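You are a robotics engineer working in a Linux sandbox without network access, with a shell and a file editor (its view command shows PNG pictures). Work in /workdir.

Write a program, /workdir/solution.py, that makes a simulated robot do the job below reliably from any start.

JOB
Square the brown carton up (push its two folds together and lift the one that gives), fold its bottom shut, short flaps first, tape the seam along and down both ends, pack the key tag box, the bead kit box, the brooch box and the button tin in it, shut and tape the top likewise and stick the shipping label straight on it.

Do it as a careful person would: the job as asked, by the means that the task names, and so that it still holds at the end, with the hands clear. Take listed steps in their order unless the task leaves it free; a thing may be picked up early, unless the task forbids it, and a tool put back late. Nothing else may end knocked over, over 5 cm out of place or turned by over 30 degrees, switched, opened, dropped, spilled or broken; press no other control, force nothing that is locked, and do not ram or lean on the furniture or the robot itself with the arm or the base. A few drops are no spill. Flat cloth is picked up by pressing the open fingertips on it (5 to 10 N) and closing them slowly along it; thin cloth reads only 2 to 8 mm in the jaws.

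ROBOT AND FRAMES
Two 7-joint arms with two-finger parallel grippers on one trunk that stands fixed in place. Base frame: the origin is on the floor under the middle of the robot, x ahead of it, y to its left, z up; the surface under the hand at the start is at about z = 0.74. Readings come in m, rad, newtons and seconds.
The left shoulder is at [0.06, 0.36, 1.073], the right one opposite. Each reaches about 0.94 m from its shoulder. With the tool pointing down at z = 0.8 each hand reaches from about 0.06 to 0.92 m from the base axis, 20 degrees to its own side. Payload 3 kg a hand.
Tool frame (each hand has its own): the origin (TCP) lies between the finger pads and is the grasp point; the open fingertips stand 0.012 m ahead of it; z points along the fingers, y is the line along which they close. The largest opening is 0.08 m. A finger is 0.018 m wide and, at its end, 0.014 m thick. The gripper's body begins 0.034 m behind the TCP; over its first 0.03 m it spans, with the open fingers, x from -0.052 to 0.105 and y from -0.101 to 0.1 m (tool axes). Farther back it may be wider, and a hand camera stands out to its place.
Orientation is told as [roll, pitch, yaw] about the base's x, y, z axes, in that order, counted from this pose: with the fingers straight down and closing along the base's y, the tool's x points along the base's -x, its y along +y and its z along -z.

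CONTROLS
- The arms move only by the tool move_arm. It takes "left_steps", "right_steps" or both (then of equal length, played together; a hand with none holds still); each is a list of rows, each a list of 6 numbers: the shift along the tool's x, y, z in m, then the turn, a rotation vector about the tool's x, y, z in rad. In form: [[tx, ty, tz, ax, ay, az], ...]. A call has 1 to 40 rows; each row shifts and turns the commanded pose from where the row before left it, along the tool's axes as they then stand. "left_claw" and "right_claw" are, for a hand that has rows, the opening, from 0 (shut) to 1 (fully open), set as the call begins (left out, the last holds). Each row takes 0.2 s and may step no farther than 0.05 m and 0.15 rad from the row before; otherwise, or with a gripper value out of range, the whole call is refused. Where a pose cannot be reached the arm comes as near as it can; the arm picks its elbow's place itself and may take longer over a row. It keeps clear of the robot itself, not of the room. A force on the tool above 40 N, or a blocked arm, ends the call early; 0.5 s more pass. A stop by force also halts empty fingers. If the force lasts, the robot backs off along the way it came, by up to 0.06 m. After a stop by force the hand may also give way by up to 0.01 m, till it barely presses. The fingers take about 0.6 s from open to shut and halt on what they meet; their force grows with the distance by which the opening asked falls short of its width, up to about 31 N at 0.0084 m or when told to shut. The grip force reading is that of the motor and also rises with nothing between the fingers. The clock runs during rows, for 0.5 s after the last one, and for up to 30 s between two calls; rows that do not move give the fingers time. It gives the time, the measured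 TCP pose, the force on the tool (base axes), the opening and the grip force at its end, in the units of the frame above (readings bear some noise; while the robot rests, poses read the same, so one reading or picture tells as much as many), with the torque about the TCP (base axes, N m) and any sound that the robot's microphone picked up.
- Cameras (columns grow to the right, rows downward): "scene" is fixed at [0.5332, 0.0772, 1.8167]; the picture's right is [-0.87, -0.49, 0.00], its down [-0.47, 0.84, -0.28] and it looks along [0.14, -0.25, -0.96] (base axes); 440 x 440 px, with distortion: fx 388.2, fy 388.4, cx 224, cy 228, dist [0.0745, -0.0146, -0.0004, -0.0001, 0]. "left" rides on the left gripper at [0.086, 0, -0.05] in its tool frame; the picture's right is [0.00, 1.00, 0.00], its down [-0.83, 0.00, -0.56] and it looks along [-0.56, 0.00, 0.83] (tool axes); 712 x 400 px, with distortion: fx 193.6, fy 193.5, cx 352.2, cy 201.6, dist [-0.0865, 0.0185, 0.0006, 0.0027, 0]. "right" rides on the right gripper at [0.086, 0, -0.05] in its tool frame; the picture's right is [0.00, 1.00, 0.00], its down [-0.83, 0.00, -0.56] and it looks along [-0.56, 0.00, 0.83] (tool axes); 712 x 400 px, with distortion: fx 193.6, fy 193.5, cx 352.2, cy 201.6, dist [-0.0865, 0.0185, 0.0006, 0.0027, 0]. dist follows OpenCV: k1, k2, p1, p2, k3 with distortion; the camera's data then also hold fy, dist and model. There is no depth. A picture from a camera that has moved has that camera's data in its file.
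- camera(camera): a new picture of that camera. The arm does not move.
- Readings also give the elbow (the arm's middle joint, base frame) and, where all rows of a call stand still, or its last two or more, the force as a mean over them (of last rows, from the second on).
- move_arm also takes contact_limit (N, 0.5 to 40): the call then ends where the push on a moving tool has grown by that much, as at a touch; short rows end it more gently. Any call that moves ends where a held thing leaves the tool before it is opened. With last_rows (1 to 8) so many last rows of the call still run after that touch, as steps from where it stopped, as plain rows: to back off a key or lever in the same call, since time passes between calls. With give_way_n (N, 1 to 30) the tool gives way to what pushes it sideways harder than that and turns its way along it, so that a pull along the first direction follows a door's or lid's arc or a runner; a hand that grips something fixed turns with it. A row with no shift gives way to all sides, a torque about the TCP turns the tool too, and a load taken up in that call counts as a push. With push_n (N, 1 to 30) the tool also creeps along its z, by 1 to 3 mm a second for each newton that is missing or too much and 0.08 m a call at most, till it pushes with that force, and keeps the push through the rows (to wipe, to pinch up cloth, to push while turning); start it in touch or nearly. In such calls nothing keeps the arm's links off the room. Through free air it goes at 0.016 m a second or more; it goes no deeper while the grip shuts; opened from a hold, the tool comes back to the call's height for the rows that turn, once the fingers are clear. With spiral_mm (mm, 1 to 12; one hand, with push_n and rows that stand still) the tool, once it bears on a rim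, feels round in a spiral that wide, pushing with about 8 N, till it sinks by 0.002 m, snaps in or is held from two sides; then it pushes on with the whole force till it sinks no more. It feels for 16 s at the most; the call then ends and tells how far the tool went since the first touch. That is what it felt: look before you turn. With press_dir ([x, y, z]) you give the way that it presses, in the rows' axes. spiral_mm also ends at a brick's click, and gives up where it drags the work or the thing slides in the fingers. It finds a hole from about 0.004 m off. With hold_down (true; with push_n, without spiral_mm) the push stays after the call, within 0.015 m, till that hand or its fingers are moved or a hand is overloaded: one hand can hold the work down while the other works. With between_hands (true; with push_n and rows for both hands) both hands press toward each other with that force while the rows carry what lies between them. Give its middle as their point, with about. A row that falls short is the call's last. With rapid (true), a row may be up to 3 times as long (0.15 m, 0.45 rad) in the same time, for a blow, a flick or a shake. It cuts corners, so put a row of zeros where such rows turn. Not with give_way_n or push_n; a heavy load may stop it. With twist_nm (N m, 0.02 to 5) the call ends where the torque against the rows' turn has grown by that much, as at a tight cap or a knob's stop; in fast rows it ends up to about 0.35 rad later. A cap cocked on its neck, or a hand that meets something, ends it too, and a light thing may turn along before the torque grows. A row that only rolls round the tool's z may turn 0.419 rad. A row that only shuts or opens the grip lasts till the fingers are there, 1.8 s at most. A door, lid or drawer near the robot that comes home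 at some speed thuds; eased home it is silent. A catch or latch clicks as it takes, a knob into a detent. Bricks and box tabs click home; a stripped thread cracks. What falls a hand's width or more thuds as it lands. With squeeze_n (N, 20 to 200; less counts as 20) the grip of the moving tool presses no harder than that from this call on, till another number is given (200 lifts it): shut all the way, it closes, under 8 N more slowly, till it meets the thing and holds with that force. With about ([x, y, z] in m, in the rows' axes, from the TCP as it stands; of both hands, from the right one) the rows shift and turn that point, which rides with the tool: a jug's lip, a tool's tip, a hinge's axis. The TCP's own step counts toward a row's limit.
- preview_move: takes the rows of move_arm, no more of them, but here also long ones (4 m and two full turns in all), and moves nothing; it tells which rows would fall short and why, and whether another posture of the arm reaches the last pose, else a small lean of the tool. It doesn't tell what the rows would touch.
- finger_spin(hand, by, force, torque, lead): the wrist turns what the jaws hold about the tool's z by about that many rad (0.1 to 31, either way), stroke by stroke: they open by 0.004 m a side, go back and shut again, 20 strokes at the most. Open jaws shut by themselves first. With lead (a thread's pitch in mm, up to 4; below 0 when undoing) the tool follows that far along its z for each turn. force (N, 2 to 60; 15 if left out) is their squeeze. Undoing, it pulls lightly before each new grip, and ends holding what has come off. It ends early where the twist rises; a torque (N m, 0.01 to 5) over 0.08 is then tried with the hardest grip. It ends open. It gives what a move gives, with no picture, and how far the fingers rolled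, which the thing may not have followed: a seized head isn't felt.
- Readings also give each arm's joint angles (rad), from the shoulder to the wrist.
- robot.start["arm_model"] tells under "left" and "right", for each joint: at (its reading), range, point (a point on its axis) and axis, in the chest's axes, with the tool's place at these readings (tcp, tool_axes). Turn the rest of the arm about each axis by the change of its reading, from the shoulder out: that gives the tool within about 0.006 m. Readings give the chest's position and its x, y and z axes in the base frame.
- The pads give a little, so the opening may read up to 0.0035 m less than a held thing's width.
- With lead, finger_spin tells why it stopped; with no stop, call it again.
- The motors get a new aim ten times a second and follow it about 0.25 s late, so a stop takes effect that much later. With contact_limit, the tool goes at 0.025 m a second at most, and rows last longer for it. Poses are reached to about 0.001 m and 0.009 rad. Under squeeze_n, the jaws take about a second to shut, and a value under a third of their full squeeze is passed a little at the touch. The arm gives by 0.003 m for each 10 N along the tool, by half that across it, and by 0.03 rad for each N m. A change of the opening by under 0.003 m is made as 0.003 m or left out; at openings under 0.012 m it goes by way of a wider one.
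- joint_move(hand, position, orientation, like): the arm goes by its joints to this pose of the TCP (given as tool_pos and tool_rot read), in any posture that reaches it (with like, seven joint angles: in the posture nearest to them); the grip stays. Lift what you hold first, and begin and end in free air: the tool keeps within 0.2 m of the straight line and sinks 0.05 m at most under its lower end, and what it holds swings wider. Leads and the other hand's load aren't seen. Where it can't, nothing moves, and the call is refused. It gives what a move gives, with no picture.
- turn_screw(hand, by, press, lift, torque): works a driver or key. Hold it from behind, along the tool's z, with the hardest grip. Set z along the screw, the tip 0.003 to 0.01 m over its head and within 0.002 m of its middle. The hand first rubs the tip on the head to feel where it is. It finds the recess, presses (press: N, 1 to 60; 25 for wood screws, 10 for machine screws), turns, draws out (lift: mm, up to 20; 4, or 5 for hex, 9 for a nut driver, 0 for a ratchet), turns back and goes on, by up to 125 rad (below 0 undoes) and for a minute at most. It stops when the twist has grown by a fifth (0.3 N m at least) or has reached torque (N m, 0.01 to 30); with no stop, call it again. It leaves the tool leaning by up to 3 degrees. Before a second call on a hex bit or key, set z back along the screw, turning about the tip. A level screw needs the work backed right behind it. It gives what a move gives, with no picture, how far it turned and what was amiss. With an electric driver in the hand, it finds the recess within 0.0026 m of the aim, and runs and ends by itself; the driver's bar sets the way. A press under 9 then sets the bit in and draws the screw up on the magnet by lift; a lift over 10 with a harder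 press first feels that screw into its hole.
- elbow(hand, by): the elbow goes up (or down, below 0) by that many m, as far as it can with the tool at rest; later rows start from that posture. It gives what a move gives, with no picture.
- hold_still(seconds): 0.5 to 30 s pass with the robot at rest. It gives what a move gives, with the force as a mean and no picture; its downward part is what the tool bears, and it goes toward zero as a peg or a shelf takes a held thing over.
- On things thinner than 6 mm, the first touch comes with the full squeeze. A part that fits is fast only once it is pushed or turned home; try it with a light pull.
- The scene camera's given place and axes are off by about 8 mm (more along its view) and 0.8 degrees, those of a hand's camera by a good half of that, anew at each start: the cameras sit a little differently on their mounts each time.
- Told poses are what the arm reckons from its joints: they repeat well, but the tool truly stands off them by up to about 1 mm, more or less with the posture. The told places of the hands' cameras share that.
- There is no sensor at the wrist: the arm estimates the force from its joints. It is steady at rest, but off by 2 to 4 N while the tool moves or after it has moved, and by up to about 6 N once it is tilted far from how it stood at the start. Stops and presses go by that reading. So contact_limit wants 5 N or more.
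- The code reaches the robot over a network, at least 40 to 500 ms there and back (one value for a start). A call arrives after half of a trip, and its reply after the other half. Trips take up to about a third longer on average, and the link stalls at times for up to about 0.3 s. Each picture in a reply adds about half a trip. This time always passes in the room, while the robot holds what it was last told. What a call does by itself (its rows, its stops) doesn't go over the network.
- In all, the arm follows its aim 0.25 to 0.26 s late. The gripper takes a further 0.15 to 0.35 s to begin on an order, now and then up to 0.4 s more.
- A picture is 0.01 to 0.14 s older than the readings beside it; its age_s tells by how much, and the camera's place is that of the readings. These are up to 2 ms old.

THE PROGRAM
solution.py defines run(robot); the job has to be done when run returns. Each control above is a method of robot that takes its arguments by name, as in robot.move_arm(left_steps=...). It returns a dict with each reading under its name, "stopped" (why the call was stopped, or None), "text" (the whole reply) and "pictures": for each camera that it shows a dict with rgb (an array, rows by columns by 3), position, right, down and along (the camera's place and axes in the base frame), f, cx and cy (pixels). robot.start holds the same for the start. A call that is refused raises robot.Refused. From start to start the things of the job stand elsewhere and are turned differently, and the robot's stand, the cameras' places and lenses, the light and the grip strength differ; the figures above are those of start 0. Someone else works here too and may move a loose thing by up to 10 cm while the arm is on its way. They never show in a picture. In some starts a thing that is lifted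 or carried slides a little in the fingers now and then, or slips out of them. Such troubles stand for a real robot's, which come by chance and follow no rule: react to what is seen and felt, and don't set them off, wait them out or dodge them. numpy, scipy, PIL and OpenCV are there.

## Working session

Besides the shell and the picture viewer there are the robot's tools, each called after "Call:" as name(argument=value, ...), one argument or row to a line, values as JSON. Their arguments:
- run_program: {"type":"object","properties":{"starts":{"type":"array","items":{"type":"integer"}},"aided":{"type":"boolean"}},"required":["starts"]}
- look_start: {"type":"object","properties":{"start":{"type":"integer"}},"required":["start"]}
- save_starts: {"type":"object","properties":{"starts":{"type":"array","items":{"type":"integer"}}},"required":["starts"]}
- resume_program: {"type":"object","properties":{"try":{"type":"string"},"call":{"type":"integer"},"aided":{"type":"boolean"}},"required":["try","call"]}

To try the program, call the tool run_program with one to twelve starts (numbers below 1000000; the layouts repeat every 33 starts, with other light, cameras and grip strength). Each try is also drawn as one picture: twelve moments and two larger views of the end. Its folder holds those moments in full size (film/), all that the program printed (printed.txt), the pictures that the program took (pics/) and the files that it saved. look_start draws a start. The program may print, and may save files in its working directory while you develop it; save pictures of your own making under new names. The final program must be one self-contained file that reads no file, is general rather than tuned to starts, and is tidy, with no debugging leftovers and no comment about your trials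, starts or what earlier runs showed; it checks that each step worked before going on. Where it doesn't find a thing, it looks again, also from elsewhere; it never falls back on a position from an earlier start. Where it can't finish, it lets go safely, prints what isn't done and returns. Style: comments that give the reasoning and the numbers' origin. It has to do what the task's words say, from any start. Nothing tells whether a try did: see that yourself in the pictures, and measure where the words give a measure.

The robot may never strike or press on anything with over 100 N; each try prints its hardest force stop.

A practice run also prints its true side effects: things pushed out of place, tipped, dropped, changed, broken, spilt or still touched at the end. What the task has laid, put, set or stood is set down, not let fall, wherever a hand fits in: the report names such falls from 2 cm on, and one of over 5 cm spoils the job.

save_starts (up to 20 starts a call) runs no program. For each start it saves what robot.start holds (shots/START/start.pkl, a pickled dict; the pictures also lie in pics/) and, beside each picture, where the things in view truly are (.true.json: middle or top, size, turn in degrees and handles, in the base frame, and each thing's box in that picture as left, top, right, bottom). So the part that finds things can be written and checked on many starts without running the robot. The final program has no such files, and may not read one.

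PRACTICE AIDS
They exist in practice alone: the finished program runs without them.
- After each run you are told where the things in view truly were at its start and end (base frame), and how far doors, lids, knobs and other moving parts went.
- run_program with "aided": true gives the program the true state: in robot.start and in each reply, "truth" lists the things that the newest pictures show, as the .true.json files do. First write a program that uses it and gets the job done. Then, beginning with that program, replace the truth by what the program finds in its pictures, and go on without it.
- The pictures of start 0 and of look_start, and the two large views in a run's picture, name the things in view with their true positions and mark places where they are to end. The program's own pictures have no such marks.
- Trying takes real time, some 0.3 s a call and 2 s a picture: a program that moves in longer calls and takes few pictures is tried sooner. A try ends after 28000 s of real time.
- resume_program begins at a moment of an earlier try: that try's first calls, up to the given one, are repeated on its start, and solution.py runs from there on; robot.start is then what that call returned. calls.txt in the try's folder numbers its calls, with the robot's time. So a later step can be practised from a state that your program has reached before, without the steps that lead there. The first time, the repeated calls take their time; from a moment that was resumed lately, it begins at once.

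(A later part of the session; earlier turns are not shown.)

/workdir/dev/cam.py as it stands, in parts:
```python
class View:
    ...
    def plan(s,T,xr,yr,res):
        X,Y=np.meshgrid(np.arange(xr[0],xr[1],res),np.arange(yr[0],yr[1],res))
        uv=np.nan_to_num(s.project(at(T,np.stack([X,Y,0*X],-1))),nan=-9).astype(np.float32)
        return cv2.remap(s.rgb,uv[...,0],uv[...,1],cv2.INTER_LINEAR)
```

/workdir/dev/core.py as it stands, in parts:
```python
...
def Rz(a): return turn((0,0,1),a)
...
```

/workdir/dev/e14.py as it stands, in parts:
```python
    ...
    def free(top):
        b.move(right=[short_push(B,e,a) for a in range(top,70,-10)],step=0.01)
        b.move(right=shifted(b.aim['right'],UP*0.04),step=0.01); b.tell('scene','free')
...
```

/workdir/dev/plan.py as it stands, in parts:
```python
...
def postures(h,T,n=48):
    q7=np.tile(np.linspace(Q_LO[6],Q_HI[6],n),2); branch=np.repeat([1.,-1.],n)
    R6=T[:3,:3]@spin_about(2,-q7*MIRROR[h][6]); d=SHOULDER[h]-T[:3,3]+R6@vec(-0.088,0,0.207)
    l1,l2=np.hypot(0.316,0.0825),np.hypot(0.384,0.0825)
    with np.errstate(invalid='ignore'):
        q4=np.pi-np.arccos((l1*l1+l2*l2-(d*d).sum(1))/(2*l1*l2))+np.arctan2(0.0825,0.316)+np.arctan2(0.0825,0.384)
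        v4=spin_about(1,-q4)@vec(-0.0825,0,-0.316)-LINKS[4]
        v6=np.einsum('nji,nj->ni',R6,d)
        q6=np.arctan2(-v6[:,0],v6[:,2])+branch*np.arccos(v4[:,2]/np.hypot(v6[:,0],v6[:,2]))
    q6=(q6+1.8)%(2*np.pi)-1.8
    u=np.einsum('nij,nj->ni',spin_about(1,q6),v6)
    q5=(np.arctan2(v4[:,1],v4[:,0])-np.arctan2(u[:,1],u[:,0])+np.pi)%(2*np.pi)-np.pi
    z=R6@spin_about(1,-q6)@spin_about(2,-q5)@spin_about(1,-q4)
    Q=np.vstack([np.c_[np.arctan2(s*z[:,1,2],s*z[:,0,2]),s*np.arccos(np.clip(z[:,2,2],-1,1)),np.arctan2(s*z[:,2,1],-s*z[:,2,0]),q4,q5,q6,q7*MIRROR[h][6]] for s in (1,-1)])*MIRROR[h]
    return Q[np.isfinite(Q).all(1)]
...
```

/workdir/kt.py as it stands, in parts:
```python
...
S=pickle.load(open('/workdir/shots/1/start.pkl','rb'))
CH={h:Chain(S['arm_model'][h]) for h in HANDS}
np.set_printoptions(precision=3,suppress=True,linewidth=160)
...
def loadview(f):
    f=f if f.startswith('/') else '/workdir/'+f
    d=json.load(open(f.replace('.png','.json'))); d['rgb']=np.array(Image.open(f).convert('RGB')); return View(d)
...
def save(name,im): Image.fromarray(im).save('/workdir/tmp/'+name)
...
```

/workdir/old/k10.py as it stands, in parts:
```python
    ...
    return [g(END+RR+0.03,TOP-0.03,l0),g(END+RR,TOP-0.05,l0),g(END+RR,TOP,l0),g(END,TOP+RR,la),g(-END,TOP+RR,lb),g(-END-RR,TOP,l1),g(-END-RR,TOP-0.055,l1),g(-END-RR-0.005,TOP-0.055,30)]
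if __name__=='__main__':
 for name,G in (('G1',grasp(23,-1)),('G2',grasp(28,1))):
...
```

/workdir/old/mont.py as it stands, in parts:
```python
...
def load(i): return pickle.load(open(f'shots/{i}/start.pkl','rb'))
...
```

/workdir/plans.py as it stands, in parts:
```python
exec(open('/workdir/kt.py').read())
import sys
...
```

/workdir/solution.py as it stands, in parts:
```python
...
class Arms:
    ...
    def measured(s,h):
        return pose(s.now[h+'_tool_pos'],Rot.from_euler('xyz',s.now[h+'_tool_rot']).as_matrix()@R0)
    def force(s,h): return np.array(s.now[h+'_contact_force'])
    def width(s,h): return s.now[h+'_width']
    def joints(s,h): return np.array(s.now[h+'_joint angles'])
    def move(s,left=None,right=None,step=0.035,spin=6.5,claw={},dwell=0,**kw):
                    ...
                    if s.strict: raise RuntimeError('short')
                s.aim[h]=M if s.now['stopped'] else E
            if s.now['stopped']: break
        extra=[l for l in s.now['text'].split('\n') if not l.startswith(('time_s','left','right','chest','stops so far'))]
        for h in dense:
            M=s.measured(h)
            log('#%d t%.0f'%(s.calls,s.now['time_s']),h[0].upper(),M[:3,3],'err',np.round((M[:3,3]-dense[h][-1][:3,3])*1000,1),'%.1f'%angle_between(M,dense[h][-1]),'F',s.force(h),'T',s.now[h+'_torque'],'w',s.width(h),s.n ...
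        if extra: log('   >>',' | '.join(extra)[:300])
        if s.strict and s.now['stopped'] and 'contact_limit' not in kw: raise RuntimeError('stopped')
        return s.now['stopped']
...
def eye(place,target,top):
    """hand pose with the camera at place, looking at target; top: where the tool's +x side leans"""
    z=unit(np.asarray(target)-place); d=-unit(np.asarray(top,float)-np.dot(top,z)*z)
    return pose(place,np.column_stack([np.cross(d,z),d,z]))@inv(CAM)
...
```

```bash
cd /workdir && cat > src/a_geom.py <<'E'
import cv2
import numpy as np
from scipy import ndimage, optimize
from scipy.spatial.transform import Rotation

# ---------------------------------------------------------------- geometry
# Poses are 4 x 4 matrices, lengths are in metres and angles in degrees unless said otherwise.

UP = np.array([0., 0., 1.])
TABLE = 0.74


class Trouble(Exception):
    """A step did not work and cannot be made good."""


def vec(*values):
    return np.array(values, float)


def unit(v):
    return np.asarray(v, float) / np.linalg.norm(v)


def sind(angle):
    return np.sin(np.radians(angle))


def cosd(angle):
    return np.cos(np.radians(angle))


def heading(v):
    return np.degrees(np.arctan2(v[1], v[0]))


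def wrap(angle, period=360):
    return (angle + period / 2) % period - period / 2


def turn(axis, angle):
    return Rotation.from_rotvec(unit(axis) * np.radians(angle)).as_matrix()


def pose(place=(0, 0, 0), rotation=np.eye(3)):
    T = np.eye(4)
    T[:3, :3], T[:3, 3] = rotation, place
    return T


def level(x, y, z, yaw):
    return pose((x, y, z), turn(UP, yaw))


def inv(T):
    return pose(-T[:3, :3].T @ T[:3, 3], T[:3, :3].T)


def at(T, points):
    return np.asarray(points, float) @ T[:3, :3].T + T[:3, 3]


def shifted(T, offset):
    return pose(T[:3, 3] + offset, T[:3, :3])


def raised(T, height):
    return shifted(T, UP * height)


def backed(T, distance):
    """The tool pose T drawn back along its fingers."""
    return T @ pose((0, 0, -distance))


def axes(z, x):
    """The rotation with that z axis whose x axis lies as near to x as it can."""
    z = unit(z)
    x = unit(np.asarray(x, float) - np.dot(x, z) * z)
    return np.column_stack([x, np.cross(z, x), z])


def placed(point, rotation, local):
    """The pose with that rotation which brings its own point `local` to `point`."""
    return pose(np.asarray(point, float) - rotation @ np.asarray(local, float), rotation)


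def about(point, axis, angle):
    return placed(point, turn(axis, angle), point)


def angle_between(A, B):
    return np.degrees(np.arccos(np.clip((np.trace(A[:3, :3].T @ B[:3, :3]) - 1) / 2, -1, 1)))


def distance(A, B):
    return np.linalg.norm(A[:3, 3] - B[:3, 3])


def blend(A, B, share):
    spin = Rotation.from_matrix(A[:3, :3].T @ B[:3, :3]).as_rotvec()
    return pose(A[:3, 3] + share * (B[:3, 3] - A[:3, 3]),
                A[:3, :3] @ Rotation.from_rotvec(spin * share).as_matrix())


def pieces(A, B, step, spin):
    return max(1, int(np.ceil(max(distance(A, B) / step, angle_between(A, B) / spin) - 1e-3)))


def densify(path, step=0.02, spin=4):
    dense = [path[0]]
    for A, B in zip(path, path[1:]):
        n = pieces(A, B, step, spin)
        dense += [blend(A, B, (i + 1) / n) for i in range(n)]
    return dense


def sweep(first, last, step):
    """Values from first to last, both included, no farther apart than step."""
    return np.linspace(first, last, max(1, int(np.ceil(abs(last - first) / step - 1e-6))) + 1)


E
cat > src/b_arm.py <<'E'
# ---------------------------------------------------------------- the arms
# The rows of move_arm are followed by the least joint motion, so where the joints end up depends on
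# the posture that a path is begun in. Paths are therefore rehearsed on this model of the arm (link
# lengths and ranges as in robot.start["arm_model"], the ranges less 0.035 rad that the arm keeps off).

HANDS = ('left', 'right')
DOWN = np.diag([-1., 1., -1.])          # the tool's axes at orientation [0, 0, 0]
JOINT_LOW = vec(-2.862, -1.728, -2.862, 0.105, -2.862, -0.576, -3.648)
JOINT_HIGH = vec(2.862, 1.728, 2.862, 3.037, 2.862, 3.124, 2.077)
SHOULDER = {'left': vec(0.06, 0.36, 1.073), 'right': vec(0.06, -0.36, 1.073)}
MIRROR = {'left': vec(-1, 1, -1, 1, -1, 1, -1), 'right': np.ones(7)}
LINKS = np.array([(0, 0, 0), (0, 0, 0), (0, 0, 0.316), (0.0825, 0, 0), (-0.0825, 0, 0.384), (0, 0, 0),
                  (-0.088, 0, 0.107)])
FLANGE = 0.1                            # from the last joint to the TCP
SAFE_HEIGHT = 1.1                       # a hand is clear of all that stands on the table from here up


def spins(k, angles):
    """Rotations about the coordinate axis k by an array of angles in rad."""
    i, j = (k + 1) % 3, (k + 2) % 3
    R = np.zeros(np.shape(angles) + (3, 3))
    R[..., k, k] = 1
    R[..., i, i] = R[..., j, j] = np.cos(angles)
    R[..., j, i] = np.sin(angles)
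    R[..., i, j] = -np.sin(angles)
    return R


def chain(hand, Q):
    """For postures Q (n x 7): the tool's axes and place, and each joint's place and axis."""
    R, p = np.eye(3)[None], np.tile(SHOULDER[hand], (len(Q), 1))
    places, directions = [], []
    for i in range(7):
        k = 1 if i % 2 else 2
        p = p + R @ LINKS[i]
        R = R @ spins(k, Q[:, i] * MIRROR[hand][i])
        places.append(p)
        directions.append(R[:, :, k] * MIRROR[hand][i])
    return R, p + R[:, :, 2] * FLANGE, np.stack(places, 1), np.stack(directions, 1)


def postures(hand, T, samples=48):
    """Postures that reach T: the last joint is sampled and the other six follow in closed form."""
    q7 = np.tile(np.linspace(JOINT_LOW[6], JOINT_HIGH[6], samples), 2)
    branch = np.repeat([1., -1.], samples)
    R6 = T[:3, :3] @ spins(2, -q7 * MIRROR[hand][6])
    reach = SHOULDER[hand] - T[:3, 3] + R6 @ (LINKS[6] + UP * FLANGE)
    upper, fore = LINKS[2] + LINKS[3], LINKS[4]
    a, b = np.linalg.norm(upper), np.linalg.norm(fore)
    with np.errstate(invalid='ignore'):
        q4 = (np.pi - np.arccos((a * a + b * b - (reach * reach).sum(1)) / (2 * a * b))
              + np.arctan2(upper[0], upper[2]) + np.arctan2(-fore[0], fore[2]))
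        v4 = spins(1, -q4) @ -upper - fore
        v6 = np.einsum('nji,nj->ni', R6, reach)
        q6 = np.arctan2(-v6[:, 0], v6[:, 2]) + branch * np.arccos(v4[:, 2] / np.hypot(v6[:, 0], v6[:, 2]))
    q6 = wrap(q6 - 1.3, 2 * np.pi) + 1.3
    u = np.einsum('nij,nj->ni', spins(1, q6), v6)
    q5 = wrap(np.arctan2(v4[:, 1], v4[:, 0]) - np.arctan2(u[:, 1], u[:, 0]), 2 * np.pi)
    S = R6 @ spins(1, -q6) @ spins(2, -q5) @ spins(1, -q4)
    Q = np.vstack([np.c_[np.arctan2(s * S[:, 1, 2], s * S[:, 0, 2]), s * np.arccos(np.clip(S[:, 2, 2], -1, 1)),
                         np.arctan2(s * S[:, 2, 1], -s * S[:, 2, 0]), q4, q5, q6, q7 * MIRROR[hand][6]]
                   for s in (1, -1)]) * MIRROR[hand]
    return Q[np.isfinite(Q).all(1)]


def freedom(Q, places):
    """What is left of each range, in rad, and of the room round elbow and wrist (0.2 m count as 1 rad)."""
    left = np.minimum(Q - JOINT_LOW, JOINT_HIGH - Q)
    left[:, 3] = np.minimum(left[:, 3], Q[:, 3] - 0.6)      # the arm is straight at 0.47 rad
    elbow, wrist = places[:, 3], places[:, 4]
    return np.c_[left, 5 * (np.hypot(elbow[:, 0], elbow[:, 1]) - 0.2), 5 * (elbow[:, 2] - 0.88),
                 5 * (wrist[:, 2] - 0.82), 5 * (np.hypot(wrist[:, 0], wrist[:, 1]) - 0.25)]


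def follow(hand, Q, path):
    """Yields postures, joint places and freedoms along the path as the arm would go it from each of Q."""
    Q = np.array(Q, float).reshape(-1, 7)
    for T in densify(path):
        before = Q
        for _ in range(2):
            R, p, places, directions = chain(hand, Q)
            D = T[:3, :3] @ R.transpose(0, 2, 1)
            error = np.c_[T[:3, 3] - p, 0.15 * (D[:, 2, 1] - D[:, 1, 2]), 0.15 * (D[:, 0, 2] - D[:, 2, 0]),
                          0.15 * (D[:, 1, 0] - D[:, 0, 1])]
            J = np.concatenate([np.cross(directions, p[:, None] - places), 0.3 * directions], 2)
            Q = Q + (J @ np.linalg.solve(J.transpose(0, 2, 1) @ J + 2.5e-5 * np.eye(6), error[..., None]))[..., 0]
        # Near a singular posture the joints race or the tool falls behind; both count as lost freedom.
        yield Q, places, np.c_[freedom(Q, places), 2 * (0.5 - np.abs(Q - before).max(1)),
                               1 - 250 * np.linalg.norm(error, axis=1)]


def rehearse(hand, Q, path):
    """The least freedom along the path for each starting posture; below 0 the path is not followed."""
    return np.min([free.min(1) for _, _, free in follow(hand, Q, path)], 0)


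def best_posture(hand, path):
    """The posture to begin the path in, with its least freedom."""
    Q = postures(hand, path[0])
    Q = Q[freedom(Q, chain(hand, Q)[2]).min(1) > -0.1]
    if not len(Q):
        return None, -9.
    least = rehearse(hand, Q, path)
    return Q[least.argmax()], least.max()


class Arms:
    """Moves the hands along paths of absolute poses and keeps the newest readings."""

    def __init__(self, robot):
        self.robot, self.now = robot, robot.start
        self.aim = {hand: self.measured(hand) for hand in HANDS}

    def measured(self, hand):
        tilt = Rotation.from_euler('xyz', self.now[hand + '_tool_rot']).as_matrix()
        return pose(self.now[hand + '_tool_pos'], tilt @ DOWN)

    def force(self, hand):
        return np.array(self.now[hand + '_contact_force'])

    def width(self, hand):
        return self.now[hand + '_width']

    def joints(self, hand):
        return np.array(self.now[hand + '_joint angles'])

    def move(self, paths, step=0.04, spin=7, opening=None, dwell=0, **options):
        """Takes each hand of `paths` through its poses, in step with the other, in rows of at most `step`
        and `spin`. Returns whether a touch that was asked for ended the move."""
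        paths = {hand: [path] if isinstance(path, np.ndarray) else path for hand, path in paths.items()}
        dense = {hand: [self.aim[hand]] for hand in paths}
        for goals in zip(*paths.values()):
            n = max(pieces(dense[hand][-1], goal, step, spin) for hand, goal in zip(paths, goals))
            for hand, goal in zip(paths, goals):
                begin = dense[hand][-1]
                dense[hand] += [blend(begin, goal, (i + 1) / n) for i in range(n)]
        dense = {hand: path + [path[-1]] * dwell for hand, path in dense.items()}
        claws = {hand + '_claw': float(np.clip(gap / 0.08, 0, 1)) for hand, gap in (opening or {}).items()}
        for first in range(0, len(next(iter(dense.values()))) - 1, 40):
            part = {hand: path[first:first + 41] for hand, path in dense.items()}
            steps = {hand + '_steps': [self.row(A, B) for A, B in zip(path, path[1:])] for hand, path in part.items()}
            self.now = self.robot.move_arm(**steps, **claws, **options)
            claws = {}
            stopped = self.now['stopped']
            for hand, path in part.items():
                # The arm gives 0.3 mm a newton; what lies beyond twice that was not reached.
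                slack = 0.006 + np.linalg.norm(self.force(hand)) / 1500
                if distance(self.measured(hand), path[-1]) > slack or angle_between(self.measured(hand), path[-1]) > 4:
                    stopped = stopped or 'the %s hand fell short' % hand
            for hand, path in part.items():
                self.aim[hand] = self.measured(hand) if stopped else path[-1]
            if stopped and 'contact_limit' in options and self.now['stopped']:
                return True
            if stopped:
                raise Trouble(stopped)
        return False

    @staticmethod
    def row(A, B):
        D = inv(A) @ B
        return [float(v) for v in (*D[:3, 3], *Rotation.from_matrix(D[:3, :3]).as_rotvec())]

    def grip(self, opening, **options):
        self.move({hand: self.aim[hand] for hand in opening}, opening=opening, **options)

    def swing(self, hand, T, posture):
        """Goes to T in the given posture, by the joints."""
        orientation = Rotation.from_matrix(T[:3, :3] @ DOWN).as_euler('xyz')
        self.now = self.robot.joint_move(hand=hand, position=T[:3, 3].tolist(), orientation=orientation.tolist(),
                                         like=posture.tolist())
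        self.aim[hand] = T
        if self.now['stopped'] or distance(self.measured(hand), T) > 0.01:
            self.aim[hand] = self.measured(hand)
            raise Trouble(self.now['stopped'] or 'the %s hand fell short' % hand)

    @staticmethod
    def overhead(hand, T):
        """The pose from which T is come down on: at a safe height, and no farther out than is easily reached."""
        wrist = at(T, (0, 0, -0.2)) + UP * max(0., SAFE_HEIGHT - T[2, 3])
        out = (wrist - SHOULDER[hand]) * (1, 1, 0)
        excess = max(0., np.linalg.norm(out) - np.sqrt(max(0.68 ** 2 - (wrist[2] - SHOULDER[hand][2]) ** 2, 0.1)))
        return shifted(T, wrist - at(T, (0, 0, -0.2)) - excess * unit(out))

    def prepare(self, hand, path):
        """Brings a free hand over the beginning of a path, in a posture that can go all of it."""
        way = [self.overhead(hand, self.aim[hand]), self.overhead(hand, path[0])]
        direct = rehearse(hand, self.joints(hand), [self.aim[hand]] + way + path)[0]
        posture, best = (None, direct) if direct > 0.45 else best_posture(hand, way[1:] + path)
        if direct > best - 0.15:
            self.move({hand: way})
        else:
            self.move({hand: way[0]})
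            self.swing(hand, way[1], posture)


E
cat > dev/hooks.py <<'E'
import pickle, json, time
LOG=open('log.txt','a')
def fmt(x):
    if isinstance(x,np.ndarray): return '['+' '.join(('%.4f'%v).rstrip('0').rstrip('.') for v in x.ravel())+']'
    if isinstance(x,float): return '%.4g'%x
    return str(x)
def log(*a):
    print(*[fmt(x) for x in a],file=LOG); LOG.flush()
class Proxy:
    """logs each call"""
    def __init__(s,robot,base=0):
        s.r=robot; s.start=robot.start; s.Refused=robot.Refused; s.n=base; s.truth={}; s.fresh=[]; s.note(robot.start); s.quiet=False
    def note(s,r):
        if r.get('truth') is not None:
            s.fresh=[t['name'].replace('brown carton ','') for t in r['truth']]
            for n,t in zip(s.fresh,r['truth']): s.truth[n]=t
    def __getattr__(s,name):
        def f(**kw):
            try: r=getattr(s.r,name)(**kw)
            except s.Refused as e:
                log('  REFUSED',name,str(e)[:200]); s.n+=1; raise
            s.n+=1
            if name=='camera': s.note(r); return r
            if name=='preview_move': return r
            hs=[h for h in HANDS if h+'_steps' in kw or kw.get('hand')==h]
            out='#%d t%.0f %s'%(s.n,r['time_s'],'' if name=='move_arm' else name)
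            for h in hs:
                out+=' %s %s F%s w%.4f'%(h[0].upper(),fmt(np.round(r[h+'_tool_pos'],3)),fmt(np.round(r[h+'_contact_force'],1)),r[h+'_width'])
                if name=='joint_move': out+=' q'+fmt(np.round(r[h+'_joint angles'],2))
            extra=[l for l in r['text'].split('\n') if l and not l.startswith(('time_s','left','right','chest','stops so far'))]
            log(out,('>> '+' | '.join(extra)[:200]) if extra else '')
            return r
        return f
    def tell(s,c='scene',tag=''):
        s.camera(camera=c); T=s.truth; out=[]
        for n in s.fresh:
            if 'now' in T[n]: out.append('%s=%.0f'%(''.join(w[0] for w in n.split()),T[n]['now']))
        out.sort()
        for n in ('brown carton','red tape gun'):
            if n in s.fresh: out.append('%s %s yaw %s tilt %s'%(n.split()[-1],T[n]['centre'],T[n]['yaw'],T[n]['tilt']))
        log('  TRUTH#%d'%s.n,tag,' '.join(out))
E
cat > dev/x1.py <<'E'
LEN,WID,HGT,FLAP,CARD=0.22,0.15,0.101,0.075,0.0035
def fold_hands(C,theta,alpha,mid,press,lift=0.0,tl=None,tr=0.0,lap=0.002):
    """C: flat frame; theta opening, alpha front wall elevation; mid: x of the diagonal's middle"""
    A=vec(-0.222*cosd(alpha),0,0.222*sind(alpha)); K=vec(0.15*cosd(theta-alpha),0,0.15*sind(theta-alpha))
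    d=unit(K-A); n=vec(-d[2],0,d[0])
    off=vec(mid-(A[0]+K[0])/2,0,lift+CARD)
    grow=CARD*sind(theta/2)
    pa=A+off+d*(press-grow); pc=K+off-d*(press-grow)
    Rl=axes((sind(tl),0,-cosd(tl)),(-1,0,0)); Rr=axes((sind(tr),0,-cosd(tr)),(1,0,0))
    return {'left':C@placed(pa,Rl,(-0.009,0,0.012-lap)),'right':C@placed(pc,Rr,(-0.009,0,0.012-lap))}
def both(P): return {h:[p[h] for p in P] for h in HANDS}
def beta(theta): return np.degrees(np.arctan2(0.15*sind(theta),0.222+0.15*cosd(theta)))
def run(robot):
    r=Proxy(robot); b=Arms(r)
    t=r.truth['brown carton']; C=level(*t['centre'][:2],TABLE,t['yaw'])
    def st(theta,press=0.003,delta=0.0,mid=0.075,lift=0.002):
        tl=max(0,theta-beta(theta)-90+40+delta)
        return fold_hands(C,theta,beta(theta)-delta,mid,press,lift,tl,delta/2)
    flat=lambda p:fold_hands(C,0,0,0.075,p,0,0,0)
    pre={h:raised(T,0.08) for h,T in flat(-0.012).items()}
    main=[st(a) for a in range(20,136,5)]
    back=[st(a,delta=np.interp(a,(90,135),(28,0)),mid=np.interp(a,(90,135),(0.13,0.075))) for a in range(130,89,-5)]
    for h in HANDS: b.prepare(h,[pre[h],flat(0)[h]]+both(main+back)[h])
    b.move(pre,opening={'left':0.04,'right':0.04})
    b.move(flat(-0.012),step=0.012)
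    b.move(flat(0.003),step=0.004)
    def lifted(p):
        H=flat(p); H['left']=shifted(H['left'],UP*0.04+C[:3,0]*0.002); return H
    b.move(lifted(0.003),step=0.005)
    for p in (0.006,0.008,0.010,0.012):
        b.move(lifted(p),step=0.004); r.tell()
    b.move(both([st(25,0.006,delta=-5),st(35,0.004)]),step=0.01); r.tell()
    for seg in (range(40,91,5),range(95,111,5),(115,120),(125,),(130,),(133,),(136,),(139,)):
        b.move(both([st(a) for a in seg]),step=0.012,spin=3); r.tell()
    b.move(both(back[:5]),step=0.012,spin=3); r.tell()
    b.move(both(back[5:]),step=0.012,spin=3); r.tell()
    b.move({'right':shifted(b.aim['right'],C[:3,0]*0.03+UP*0.02),'left':shifted(b.aim['left'],-C[:3,0]*0.02)},step=0.004); r.tell()
    b.move({'right':raised(b.aim['right'],0.1),'left':shifted(b.aim['left'],-C[:3,0]*0.05+UP*0.2)}); r.tell()
E
cat > mk.sh <<'E'
#!/bin/bash
# mk.sh files... : builds solution.py from src and the given dev files
cd /workdir; cat src/*.py dev/hooks.py "$@" > solution.py; python3 -c "import ast;ast.parse(open('solution.py').read())"
E
cat > lg.sh <<'E'
#!/bin/bash
# lg.sh [start] [grep pattern] [width]
N=$(ls /workdir/runs | sort | tail -1 | cut -d_ -f1)
for R in /workdir/runs/${N}_start${1:-*}; do echo "== $R"; grep -E "${2:-.}" $R/log.txt | cut -c1-${3:-190}; done; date
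E
chmod +x mk.sh; ./mk.sh dev/x1.py
```

```text
(no output)
```

Call:
run_program(
  starts=[20],
  aided=true,
)

```text
start 20: the program crashed; ended at 12 s after 4 calls; force stops 1, the hardest at 52 N; side effects: order brooch is still touched; picture: runs/042_start20/film.png
truly, at the start (base frame, m): brown carton middle [0.625, -0.125, 0.742], turned -90.0 degrees; key tag box middle [0.53, 0.239, 0.754], turned -70.0 degrees; brown carton inside top [0.58, -0.125, 0.818], turned -90.0 degrees; bead kit box middle [0.52, 0.145, 0.757], turned 5.0 degrees; brooch box middle [0.638, 0.029, 0.756], turned -48.0 degrees; button tin middle [0.477, 0.045, 0.754], turned -124.0 degrees; shipping label middle [0.76, 0.09, 0.815], turned -90.0 degrees; brown carton back bottom flap middle [0.536, -0.275, 0.751], turned to 0.0 degrees (shut 90.0, open 0.0); brown carton back wall middle [0.625, -0.275, 0.751], turned to 178.0 degrees (shut 90.0, open 0.0); brown carton front bottom flap middle [0.536, -0.125, 0.742], turned to 0.0 degrees (shut 90.0, open 0.0); brown carton left bottom flap middle [0.54, -0.09, 0.748], turned to 0.0 degrees (shut 90.0, open 0.0); brown carton left wall middle [0.625, -0.09, 0.748], turned to 2.0 degrees (shut 90.0, open 0.0); brown carton back top flap middle [0.714, -0.275, 0.751], turned to 0.0 degrees (shut 90.0, open 0.0); brown carton front top flap middle [0.714, -0.125, 0.742], turned to 0.0 degrees (shut 90.0, open 0.0); brown carton left top flap middle [0.71, -0.09, 0.748], turned to 0.0 degrees (shut 90.0, open 0.0); red tape gun middle [0.639, -0.506, 0.769], turned 10.0 degrees
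truly, at the end (base frame, m): brown carton middle [0.625, -0.125, 0.742], turned -90.0 degrees; key tag box middle [0.53, 0.239, 0.754], turned -70.0 degrees; brown carton inside top [0.58, -0.125, 0.818], turned -90.0 degrees; bead kit box middle [0.52, 0.145, 0.757], turned 5.0 degrees; brooch box middle [0.64, 0.027, 0.756], turned -47.0 degrees; button tin middle [0.477, 0.045, 0.754], turned -124.0 degrees; shipping label middle [0.76, 0.09, 0.815], turned -90.0 degrees; brown carton right wall middle [0.625, -0.31, 0.744], turned to 2.0 degrees (shut 90.0, open 0.0); red tape gun middle [0.639, -0.506, 0.769], turned 10.0 degrees; brown carton left wall middle [0.625, -0.09, 0.748], turned to 2.0 degrees (shut 90.0, open 0.0); brown carton left top flap middle [0.71, -0.09, 0.748], turned to 0.0 degrees (shut 90.0, open 0.0); brown carton right bottom flap middle [0.54, -0.31, 0.744], turned to -0.0 degrees (shut 90.0, open 0.0); brown carton back wall middle [0.625, -0.275, 0.751], turned to 178.0 degrees (shut 90.0, open 0.0); brown carton left bottom flap middle [0.54, -0.09, 0.748], turned to 0.0 degrees (shut 90.0, open 0.0); brown carton back bottom flap middle [0.536, -0.275, 0.751], turned to 0.0 degrees (shut 90.0, open 0.0); brown carton back top flap middle [0.714, -0.275, 0.751], turned to 0.0 degrees (shut 90.0, open 0.0)
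truly, parts that move: brown carton back bottom flap turns from 90 (shut) to 0 (open) degrees: 0 at the start, 0 to 0 on the way, 0 at the end; brown carton back wall turns from 90 (shut) to 0 (open) degrees: 178 at the start, 178 to 178 on the way, 178 at the end; brown carton front bottom flap turns from 90 (shut) to 0 (open) degrees: 0 at the start, 0 to 0 on the way, 0 at the end; brown carton left bottom flap turns from 90 (shut) to 0 (open) degrees: 0 at the start, 0 to 0 on the way, 0 at the end; brown carton left wall turns from 90 (shut) to 0 (open) degrees: 2 at the start, 2 to 2 on the way, 2 at the end; brown carton back top flap turns from 90 (shut) to 0 (open) degrees: 0 at the start, 0 to 0 on the way, 0 at the end; brown carton front top flap turns from 90 (shut) to 0 (open) degrees: 0 at the start, 0 to 0 on the way, 0 at the end; brown carton left top flap turns from 90 (shut) to 0 (open) degrees: 0 at the start, 0 to 0 on the way, 0 at the end
Traceback (most recent call last):
  File "solution.py", line 383, in run
    b.move(flat(-0.012),step=0.012)
    ~~~~~~^^^^^^^^^^^^^^^^^^^^^^^^^
  File "solution.py", line 277, in move
    raise Trouble(stopped)
<run_path>.Trouble: stopped in row 7 (left hand): the force on the tool passed its limit at 52 N (the readings are from after the stop); the commanded pose is now the measured one
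```

```bash
cd /workdir && ./lg.sh
```

```text
== /workdir/runs/042_start20
#1 t3  L [0.604 0.02 1.1] F[0.9 -0.9 -0.4] w0.0800 
#2 t7  R [0.625 -0.407 1.1] F[-1.3 -3.1 0.1] w0.0800 
#3 t10  L [0.626 0.006 0.833] F[1.6 -1.2 -0.5] w0.0400 R [0.625 -0.407 0.833] F[-0.3 -3 -1.3] w0.0400 
#4 t12  L [0.629 0.005 0.784] F[1.2 1.2 4] w0.0400 R [0.624 -0.407 0.764] F[0.5 -1.8 -0.9] w0.0400 >> stopped in row 7 (left hand): the force on the tool passed its limit at 52 N (the readin
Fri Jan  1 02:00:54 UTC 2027
```

```bash
cd /workdir && cat > lay.py <<'E'
import json,pickle,sys,numpy as np,cv2
def truth(i):
    T={}
    for c in ('scene','left','right'):
        for t in json.load(open(f'/workdir/shots/{i}/pics/000_{c}.true.json'))['things']: T[t['name'].replace('brown carton ','')]=t
    return T
def carton(T):
    if 'brown carton' in T: t=T['brown carton']; return np.array(t['centre'][:2]),t['yaw']
    t=T['inside']; y=t['yaw']; a=np.radians(y); return np.array(t['top'][:2])+0.045*np.array([-np.sin(a),np.cos(a)]),y
def rect(c,yaw,x0,x1,y0,y1):
    a=np.radians(yaw); R=np.array([[np.cos(a),-np.sin(a)],[np.sin(a),np.cos(a)]])
    return np.array([(x0,y0),(x1,y0),(x1,y1),(x0,y1)])@R.T+np.array(c[:2])
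if __name__=='__main__':
    exec(open('/workdir/kt.py').read())
    ims=[]; res=0.0046
    for i in range(33):
        T=truth(i)
        v=loadview(f'shots/{i}/pics/000_scene.png')
        im=v.plan(pose((0,0,TABLE),Rz(-90)),(-0.42,0.78),(0.3,1.15),res)[::-1].copy(); H=im.shape[0]
        px=lambda P:np.c_[(-P[:,1]+0.42)/res,H-1-(P[:,0]-0.3)/res].round().astype(np.int32)
        c,y=carton(T); cv2.polylines(im,[px(rect(c,y,-0.111,0.261,-0.1255,0.1255))],1,(255,160,0),1)
        for n in ('key tag box','bead kit box','brooch box','button tin','label feeder'):
            if n in T:
                t=T[n]; s=t['size']; cv2.polylines(im,[px(rect(t['centre'],t['yaw'],-s[0]/2,s[0]/2,-s[1]/2,s[1]/2))],1,(255,255,255) if 'feed' in n else (0,255,0),1)
        if 'red tape gun' in T:
            t=T['red tape gun']; cv2.polylines(im,[px(rect(t['centre'],t['yaw'],-0.153,-0.02,-0.03,-0.004)),px(rect(t['centre'],t['yaw'],-0.02,0.153,-0.062,0.062))],1,(255,0,0),1)
        else: print('no gun',i)
        for x in (0.4,0.6,0.8,1.0): im[int(H-1-(x-0.3)/res),::4]=255
        for y in (-0.6,-0.4,-0.2,0,0.2): im[::4,int((-y+0.42)/res)]=255 if y else (255,255,0)
        cv2.putText(im,str(i),(3,16),0,0.6,(255,0,0),2); ims.append(im)
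    ims+=[ims[0]*0]*3
    save('a.png',np.vstack([np.hstack(ims[i:i+6]) for i in range(0,36,6)]))
E
python3 lay.py
```

```text
no gun 0
no gun 2
no gun 6
no gun 8
no gun 10
no gun 11
no gun 12
no gun 13
no gun 14
no gun 15
no gun 17
no gun 19
no gun 21
no gun 23
no gun 25
no gun 26
no gun 27
no gun 28
no gun 29
no gun 30
no gun 31
no gun 32
```

View /workdir/tmp/a.png

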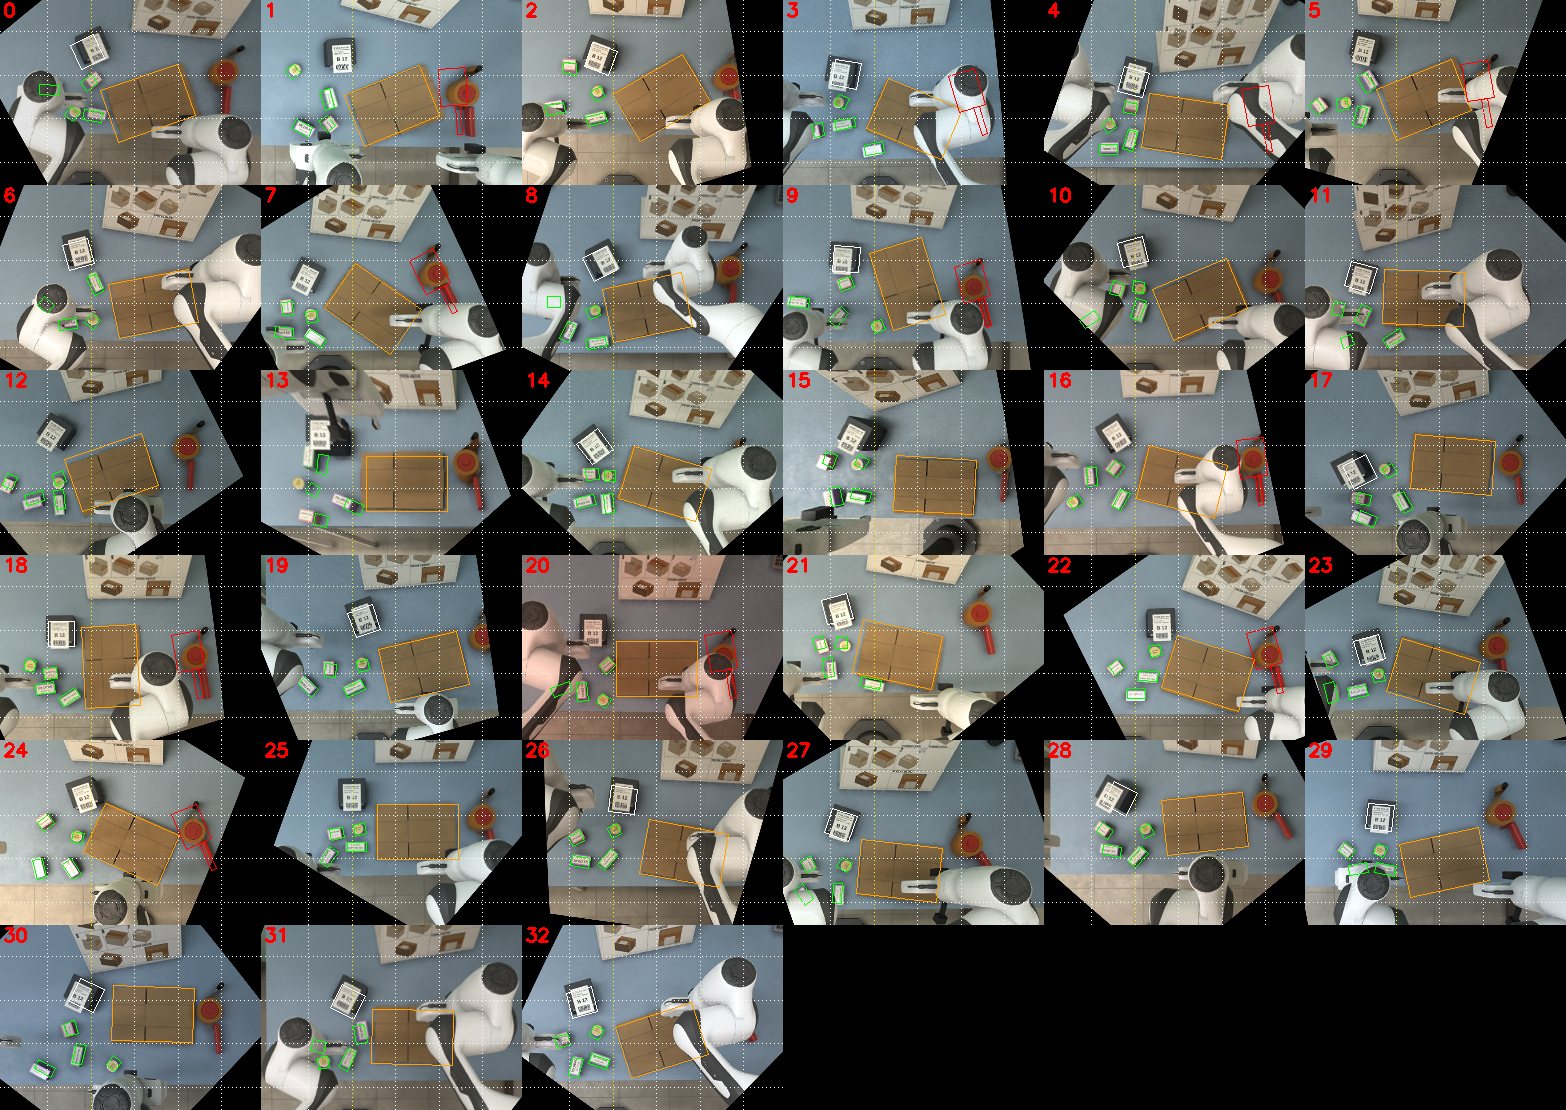

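Call:
run_program(
  starts=[15],
  aided=true,
)

```text
start 15: the program ran to its end; ended at 44 s after 40 calls; force stops 0; side effects: none; picture: runs/043_start15/film.png
truly, at the start (base frame, m): brown carton middle [0.623, -0.202, 0.742], turned -93.0 degrees; key tag box middle [0.573, 0.063, 0.754], turned 80.0 degrees; brown carton inside top [0.578, -0.2, 0.818], turned -93.0 degrees; bead kit box middle [0.567, 0.178, 0.757], turned 12.0 degrees; brooch box middle [0.735, 0.208, 0.756], turned -22.0 degrees; button tin middle [0.725, 0.06, 0.754], turned 59.0 degrees; shipping label middle [0.835, 0.037, 0.815], turned -117.0 degrees; brown carton left wall middle [0.624, -0.167, 0.748], turned to 2.0 degrees (shut 90.0, open 0.0); brown carton left bottom flap middle [0.539, -0.163, 0.748], turned to 0.0 degrees (shut 90.0, open 0.0); brown carton front bottom flap middle [0.534, -0.198, 0.742], turned to 0.0 degrees (shut 90.0, open 0.0); brown carton back wall middle [0.616, -0.351, 0.751], turned to 178.0 degrees (shut 90.0, open 0.0); brown carton left top flap middle [0.709, -0.17, 0.748], turned to 0.0 degrees (shut 90.0, open 0.0); brown carton front top flap middle [0.711, -0.205, 0.742], turned to 0.0 degrees (shut 90.0, open 0.0); brown carton back bottom flap middle [0.527, -0.347, 0.751], turned to 0.0 degrees (shut 90.0, open 0.0); brown carton back top flap middle [0.705, -0.355, 0.751], turned to 0.0 degrees (shut 90.0, open 0.0); brown carton right wall middle [0.614, -0.387, 0.744], turned to 2.0 degrees (shut 90.0, open 0.0)
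truly, at the end (base frame, m): brown carton middle [0.622, -0.207, 0.742], turned -93.0 degrees; key tag box middle [0.573, 0.063, 0.754], turned 80.0 degrees; brown carton inside top [0.577, -0.205, 0.818], turned -93.0 degrees; bead kit box middle [0.567, 0.178, 0.757], turned 12.0 degrees; brooch box middle [0.735, 0.208, 0.756], turned -22.0 degrees; button tin middle [0.725, 0.06, 0.754], turned 59.0 degrees; shipping label middle [0.835, 0.037, 0.815], turned -117.0 degrees; brown carton left wall middle [0.624, -0.172, 0.754], turned to 6.8 degrees (shut 90.0, open 0.0); brown carton left top flap middle [0.708, -0.176, 0.754], turned to 0.2 degrees (shut 90.0, open 0.0); brown carton left bottom flap middle [0.539, -0.167, 0.754], turned to 0.1 degrees (shut 90.0, open 0.0); brown carton front top flap middle [0.71, -0.212, 0.742], turned to 0.1 degrees (shut 90.0, open 0.0); brown carton front bottom flap middle [0.533, -0.203, 0.742], turned to 0.2 degrees (shut 90.0, open 0.0); brown carton right wall middle [0.612, -0.392, 0.751], turned to 6.8 degrees (shut 90.0, open 0.0); brown carton back wall middle [0.614, -0.356, 0.763], turned to 173.2 degrees (shut 90.0, open 0.0); brown carton right top flap middle [0.697, -0.396, 0.751], turned to 0.0 degrees (shut 90.0, open 0.0); brown carton right bottom flap middle [0.528, -0.387, 0.751], turned to 0.0 degrees (shut 90.0, open 0.0)
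truly, parts that move: brown carton left wall turns from 90 (shut) to 0 (open) degrees: 2 at the start, 2 to 82.5 on the way, 6.8 at the end; brown carton left bottom flap turns from 90 (shut) to 0 (open) degrees: 0 at the start, 0 to 0.1 on the way, 0.1 at the end; brown carton front bottom flap turns from 90 (shut) to 0 (open) degrees: 0 at the start, -0.1 to 0.2 on the way, 0.2 at the end; brown carton back wall turns from 90 (shut) to 0 (open) degrees: 178 at the start, 97.5 to 178 on the way, 173.2 at the end; brown carton left top flap turns from 90 (shut) to 0 (open) degrees: 0 at the start, 0 to 0.2 on the way, 0.2 at the end; brown carton front top flap turns from 90 (shut) to 0 (open) degrees: 0 at the start, -0.1 to 0.1 on the way, 0.1 at the end; brown carton back bottom flap turns from 90 (shut) to 0 (open) degrees: 0 at the start, 0 to 0.1 on the way, 0.1 at the end; brown carton back top flap turns from 90 (shut) to 0 (open) degrees: 0 at the start, 0 to 0.2 on the way, 0.2 at the end
```

```bash
cd /workdir && ./lg.sh
```

```text
== /workdir/runs/043_start15
#1 t4  L [0.572 -0.027 1.1] F[-0.1 1 -1.5] w0.0800 
#2 t7  R [0.608 -0.484 1.1] F[1.6 1.4 1.6] w0.0800 
#3 t9  L [0.629 -0.07 0.834] F[0 1.2 0.4] w0.0400 R [0.608 -0.484 0.834] F[0.5 0.5 2.5] w0.0400 
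#4 t11  L [0.629 -0.07 0.753] F[-0.6 0.5 -0.1] w0.0400 R [0.608 -0.484 0.753] F[0.1 1.9 3] w0.0400 
#5 t13  L [0.63 -0.084 0.754] F[-0.6 4.3 0.3] w0.0400 R [0.609 -0.47 0.754] F[0.3 -4.3 -0.3] w0.0400 
#6 t15  L [0.629 -0.085 0.792] F[0.8 4.7 -1.7] w0.0400 R [0.609 -0.47 0.754] F[0.7 -3.7 -0.7] w0.0400 
#7 t16  L [0.63 -0.085 0.792] F[0.8 8.8 -0.9] w0.0400 R [0.608 -0.47 0.753] F[0.5 -8.3 0.4] w0.0400 
  TRUTH#8  bbf=0 btf=0 bw=178 fbf=0 ftf=0 lbf=0 ltf=0 lw=2 carton [0.623, -0.203, 0.767] yaw -93.0 tilt 6 gun [0.72, -0.591, 0.769] yaw -4.0 tilt 0
#9 t17  L [0.63 -0.086 0.792] F[1.8 12.9 -1.1] w0.0400 R [0.609 -0.47 0.753] F[0.1 -14 0] w0.0400 
  TRUTH#10  bbf=0 btf=0 bw=178 fbf=0 ftf=0 lbf=0 ltf=0 lw=2 carton [0.623, -0.203, 0.766] yaw -93.0 tilt 6 gun [0.72, -0.591, 0.769] yaw -4.0 tilt 0
#11 t18  L [0.631 -0.086 0.791] F[1.4 16.9 0] w0.0400 R [0.608 -0.47 0.754] F[-0.4 -16.7 -1.1] w0.0400 
  TRUTH#12  bbf=0 btf=0 bw=178 fbf=0 ftf=0 lbf=0 ltf=0 lw=2 carton [0.623, -0.203, 0.766] yaw -93.0 tilt 5 gun [0.72, -0.591, 0.769] yaw -4.0 tilt 0
#13 t19  L [0.632 -0.086 0.792] F[1.9 21.4 0.3] w0.0400 R [0.609 -0.47 0.753] F[-0.9 -20.4 -1.9] w0.0400 
  TRUTH#14  bbf=0 btf=0 bw=178 fbf=0 ftf=0 lbf=0 ltf=0 lw=2 carton [0.624, -0.203, 0.766] yaw -93.0 tilt 6 gun [0.72, -0.591, 0.769] yaw -4.0 tilt 0
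#15 t21  L [0.631 -0.084 0.806] F[0.6 19.5 -1.5] w0.0400 R [0.609 -0.47 0.809] F[-1.3 -18.5 1.7] w0.0400 
  TRUTH#16  bbf=0 btf=0 bw=178 fbf=0 ftf=0 lbf=0 ltf=0 lw=2 carton [0.624, -0.202, 0.793] yaw -93.0 tilt 1 gun [0.72, -0.591, 0.769] yaw -4.0 tilt 0
#17 t24  L [0.626 -0.134 0.879] F[1.4 0.7 -2.5] w0.0400 R [0.612 -0.419 0.88] F[1.7 0.9 0.3] w0.0400 
  TRUTH#18  bbf=0 btf=0 bw=123 fbf=-0 ftf=-0 lbf=0 ltf=0 lw=57 rtf=0 carton [0.622, -0.213, 0.746] yaw -94.0 tilt 2
#19 t26  L [0.625 -0.155 0.893] F[-0.4 2.9 -1.8] w0.0400 R [0.613 -0.397 0.897] F[-1 0.9 2.7] w0.0400 
  TRUTH#20  bbf=0 btf=0 bw=150 lbf=0 ltf=0 lw=30 rbf=0 rtf=0 rw=30 carton [0.622, -0.209, 0.742] yaw -93.0 tilt 0
#21 t28  L [0.625 -0.166 0.897] F[-0.4 4 -3.2] w0.0400 R [0.613 -0.384 0.902] F[2.4 0.3 1.9] w0.0400 
  TRUTH#22  bbf=0 btf=0 bw=150 lbf=0 ltf=0 lw=30 rbf=0 rtf=0 rw=30 carton [0.622, -0.209, 0.742] yaw -93.0 tilt 0
#23 t29  L [0.625 -0.172 0.898] F[-1.3 0.4 -1.6] w0.0400 R [0.614 -0.378 0.904] F[-0.6 0.3 1.7] w0.0400 
  TRUTH#24  bbf=0 btf=0 bw=150 lbf=0 ltf=0 lw=30 rbf=0 rtf=0 rw=30 carton [0.622, -0.209, 0.742] yaw -93.0 tilt 0
#25 t30  L [0.624 -0.178 0.898] F[-1 2.9 -1.2] w0.0400 R [0.614 -0.372 0.905] F[-0.4 -0.1 1.5] w0.0400 
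  TRUTH#26  bbf=0 btf=0 bw=150 lbf=0 ltf=0 lw=30 rbf=0 rtf=0 rw=30 carton [0.622, -0.209, 0.742] yaw -93.0 tilt 0
#27 t31  L [0.624 -0.183 0.897] F[-0.3 3.4 -1.5] w0.0400 R [0.614 -0.367 0.905] F[0.3 -0.3 1] w0.0400 
  TRUTH#28  bbf=0 btf=0 bw=150 lbf=0 ltf=0 lw=30 rbf=0 rtf=0 rw=30 carton [0.622, -0.209, 0.742] yaw -93.0 tilt 0
#29 t32  L [0.624 -0.186 0.896] F[-1 2 -1.4] w0.0400 R [0.615 -0.363 0.905] F[0.3 0.4 0.8] w0.0400 
  TRUTH#30  bbf=0 btf=0 bw=150 lbf=0 ltf=0 lw=30 rbf=0 rtf=0 rw=30 carton [0.622, -0.209, 0.742] yaw -93.0 tilt 0
#31 t34  L [0.624 -0.19 0.895] F[0.1 2.1 -1.1] w0.0400 R [0.614 -0.36 0.904] F[-0.5 -0.4 1.3] w0.0400 
  TRUTH#32  bbf=0 btf=0 bw=150 lbf=0 ltf=0 lw=30 rbf=0 rtf=0 rw=30 carton [0.622, -0.209, 0.742] yaw -93.0 tilt 0
#33 t36  L [0.623 -0.188 0.838] F[-1 2.7 -0.7] w0.0400 R [0.611 -0.422 0.906] F[-0.2 -0.9 1.2] w0.0400 
  TRUTH#34  bbf=0 btf=0 bw=150 fbf=0 ftf=0 lbf=0 ltf=0 lw=30 rw=30 carton [0.622, -0.209, 0.742] yaw -93.0 tilt 0
#35 t39  L [0.623 -0.201 0.773] F[-0.2 2.3 -2.7] w0.0400 R [0.61 -0.456 0.906] F[-0.9 -0.5 0.3] w0.0400 
  TRUTH#36  bbf=0 btf=0 bw=174 fbf=0 ftf=0 lbf=0 ltf=0 lw=6 rw=6 carton [0.621, -0.209, 0.742] yaw -93.0 tilt 0
#37 t41  L [0.624 -0.181 0.772] F[-1.1 3.9 -1.4] w0.0400 R [0.609 -0.487 0.926] F[-0.6 -0.9 2.5] w0.0400 
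  TRUTH#38  bbf=0 btf=0 bw=173 fbf=0 ftf=0 lbf=0 ltf=0 lw=7 rw=7 carton [0.622, -0.207, 0.742] yaw -93.0 tilt 0
#39 t43  L [0.626 -0.131 0.972] F[0.7 1.7 -2.5] w0.0400 R [0.608 -0.486 1.026] F[0.3 0.6 -0.1] w0.0400 
  TRUTH#40  bw=173 fbf=0 ftf=0 lbf=0 ltf=0 lw=7 rbf=0 rtf=0 rw=7 carton [0.622, -0.207, 0.742] yaw -93.0 tilt 0
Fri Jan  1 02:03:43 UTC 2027
```

```bash
cd /workdir && python3 - <<'E'
s=open('dev/x1.py').read()
s=s.replace("""    for p in (0.006,0.008,0.010,0.012):
        b.move(lifted(p),step=0.004); r.tell()
    b.move(both([st(25,0.006,delta=-5),st(35,0.004)]),step=0.01); r.tell()
    for seg in (range(40,91,5),""","""    for p in (0.012,0.014,0.016,0.018):
        b.move(lifted(p),step=0.003); r.tell()
    def span(a): return np.sqrt(0.222**2+0.15**2+2*0.222*0.15*cosd(a))-2*CARD*sind(a/2)*-1
    for seg in ((12,16,20),(25,30),(35,40,45)):
        b.move(both([st(a,0.018-(0.372-span(a))/2,delta=-beta(a)*np.interp(a,(10,45),(1.3,0)),lift=0) for a in seg]),step=0.006); r.tell()
    for seg in (range(50,71,5),range(75,91,5),""")
s=s.replace("lap=0.002","lap=0.0035")
open('dev/x1.py','w').write(s)
E
./mk.sh dev/x1.py
```

```text
(no output)
```

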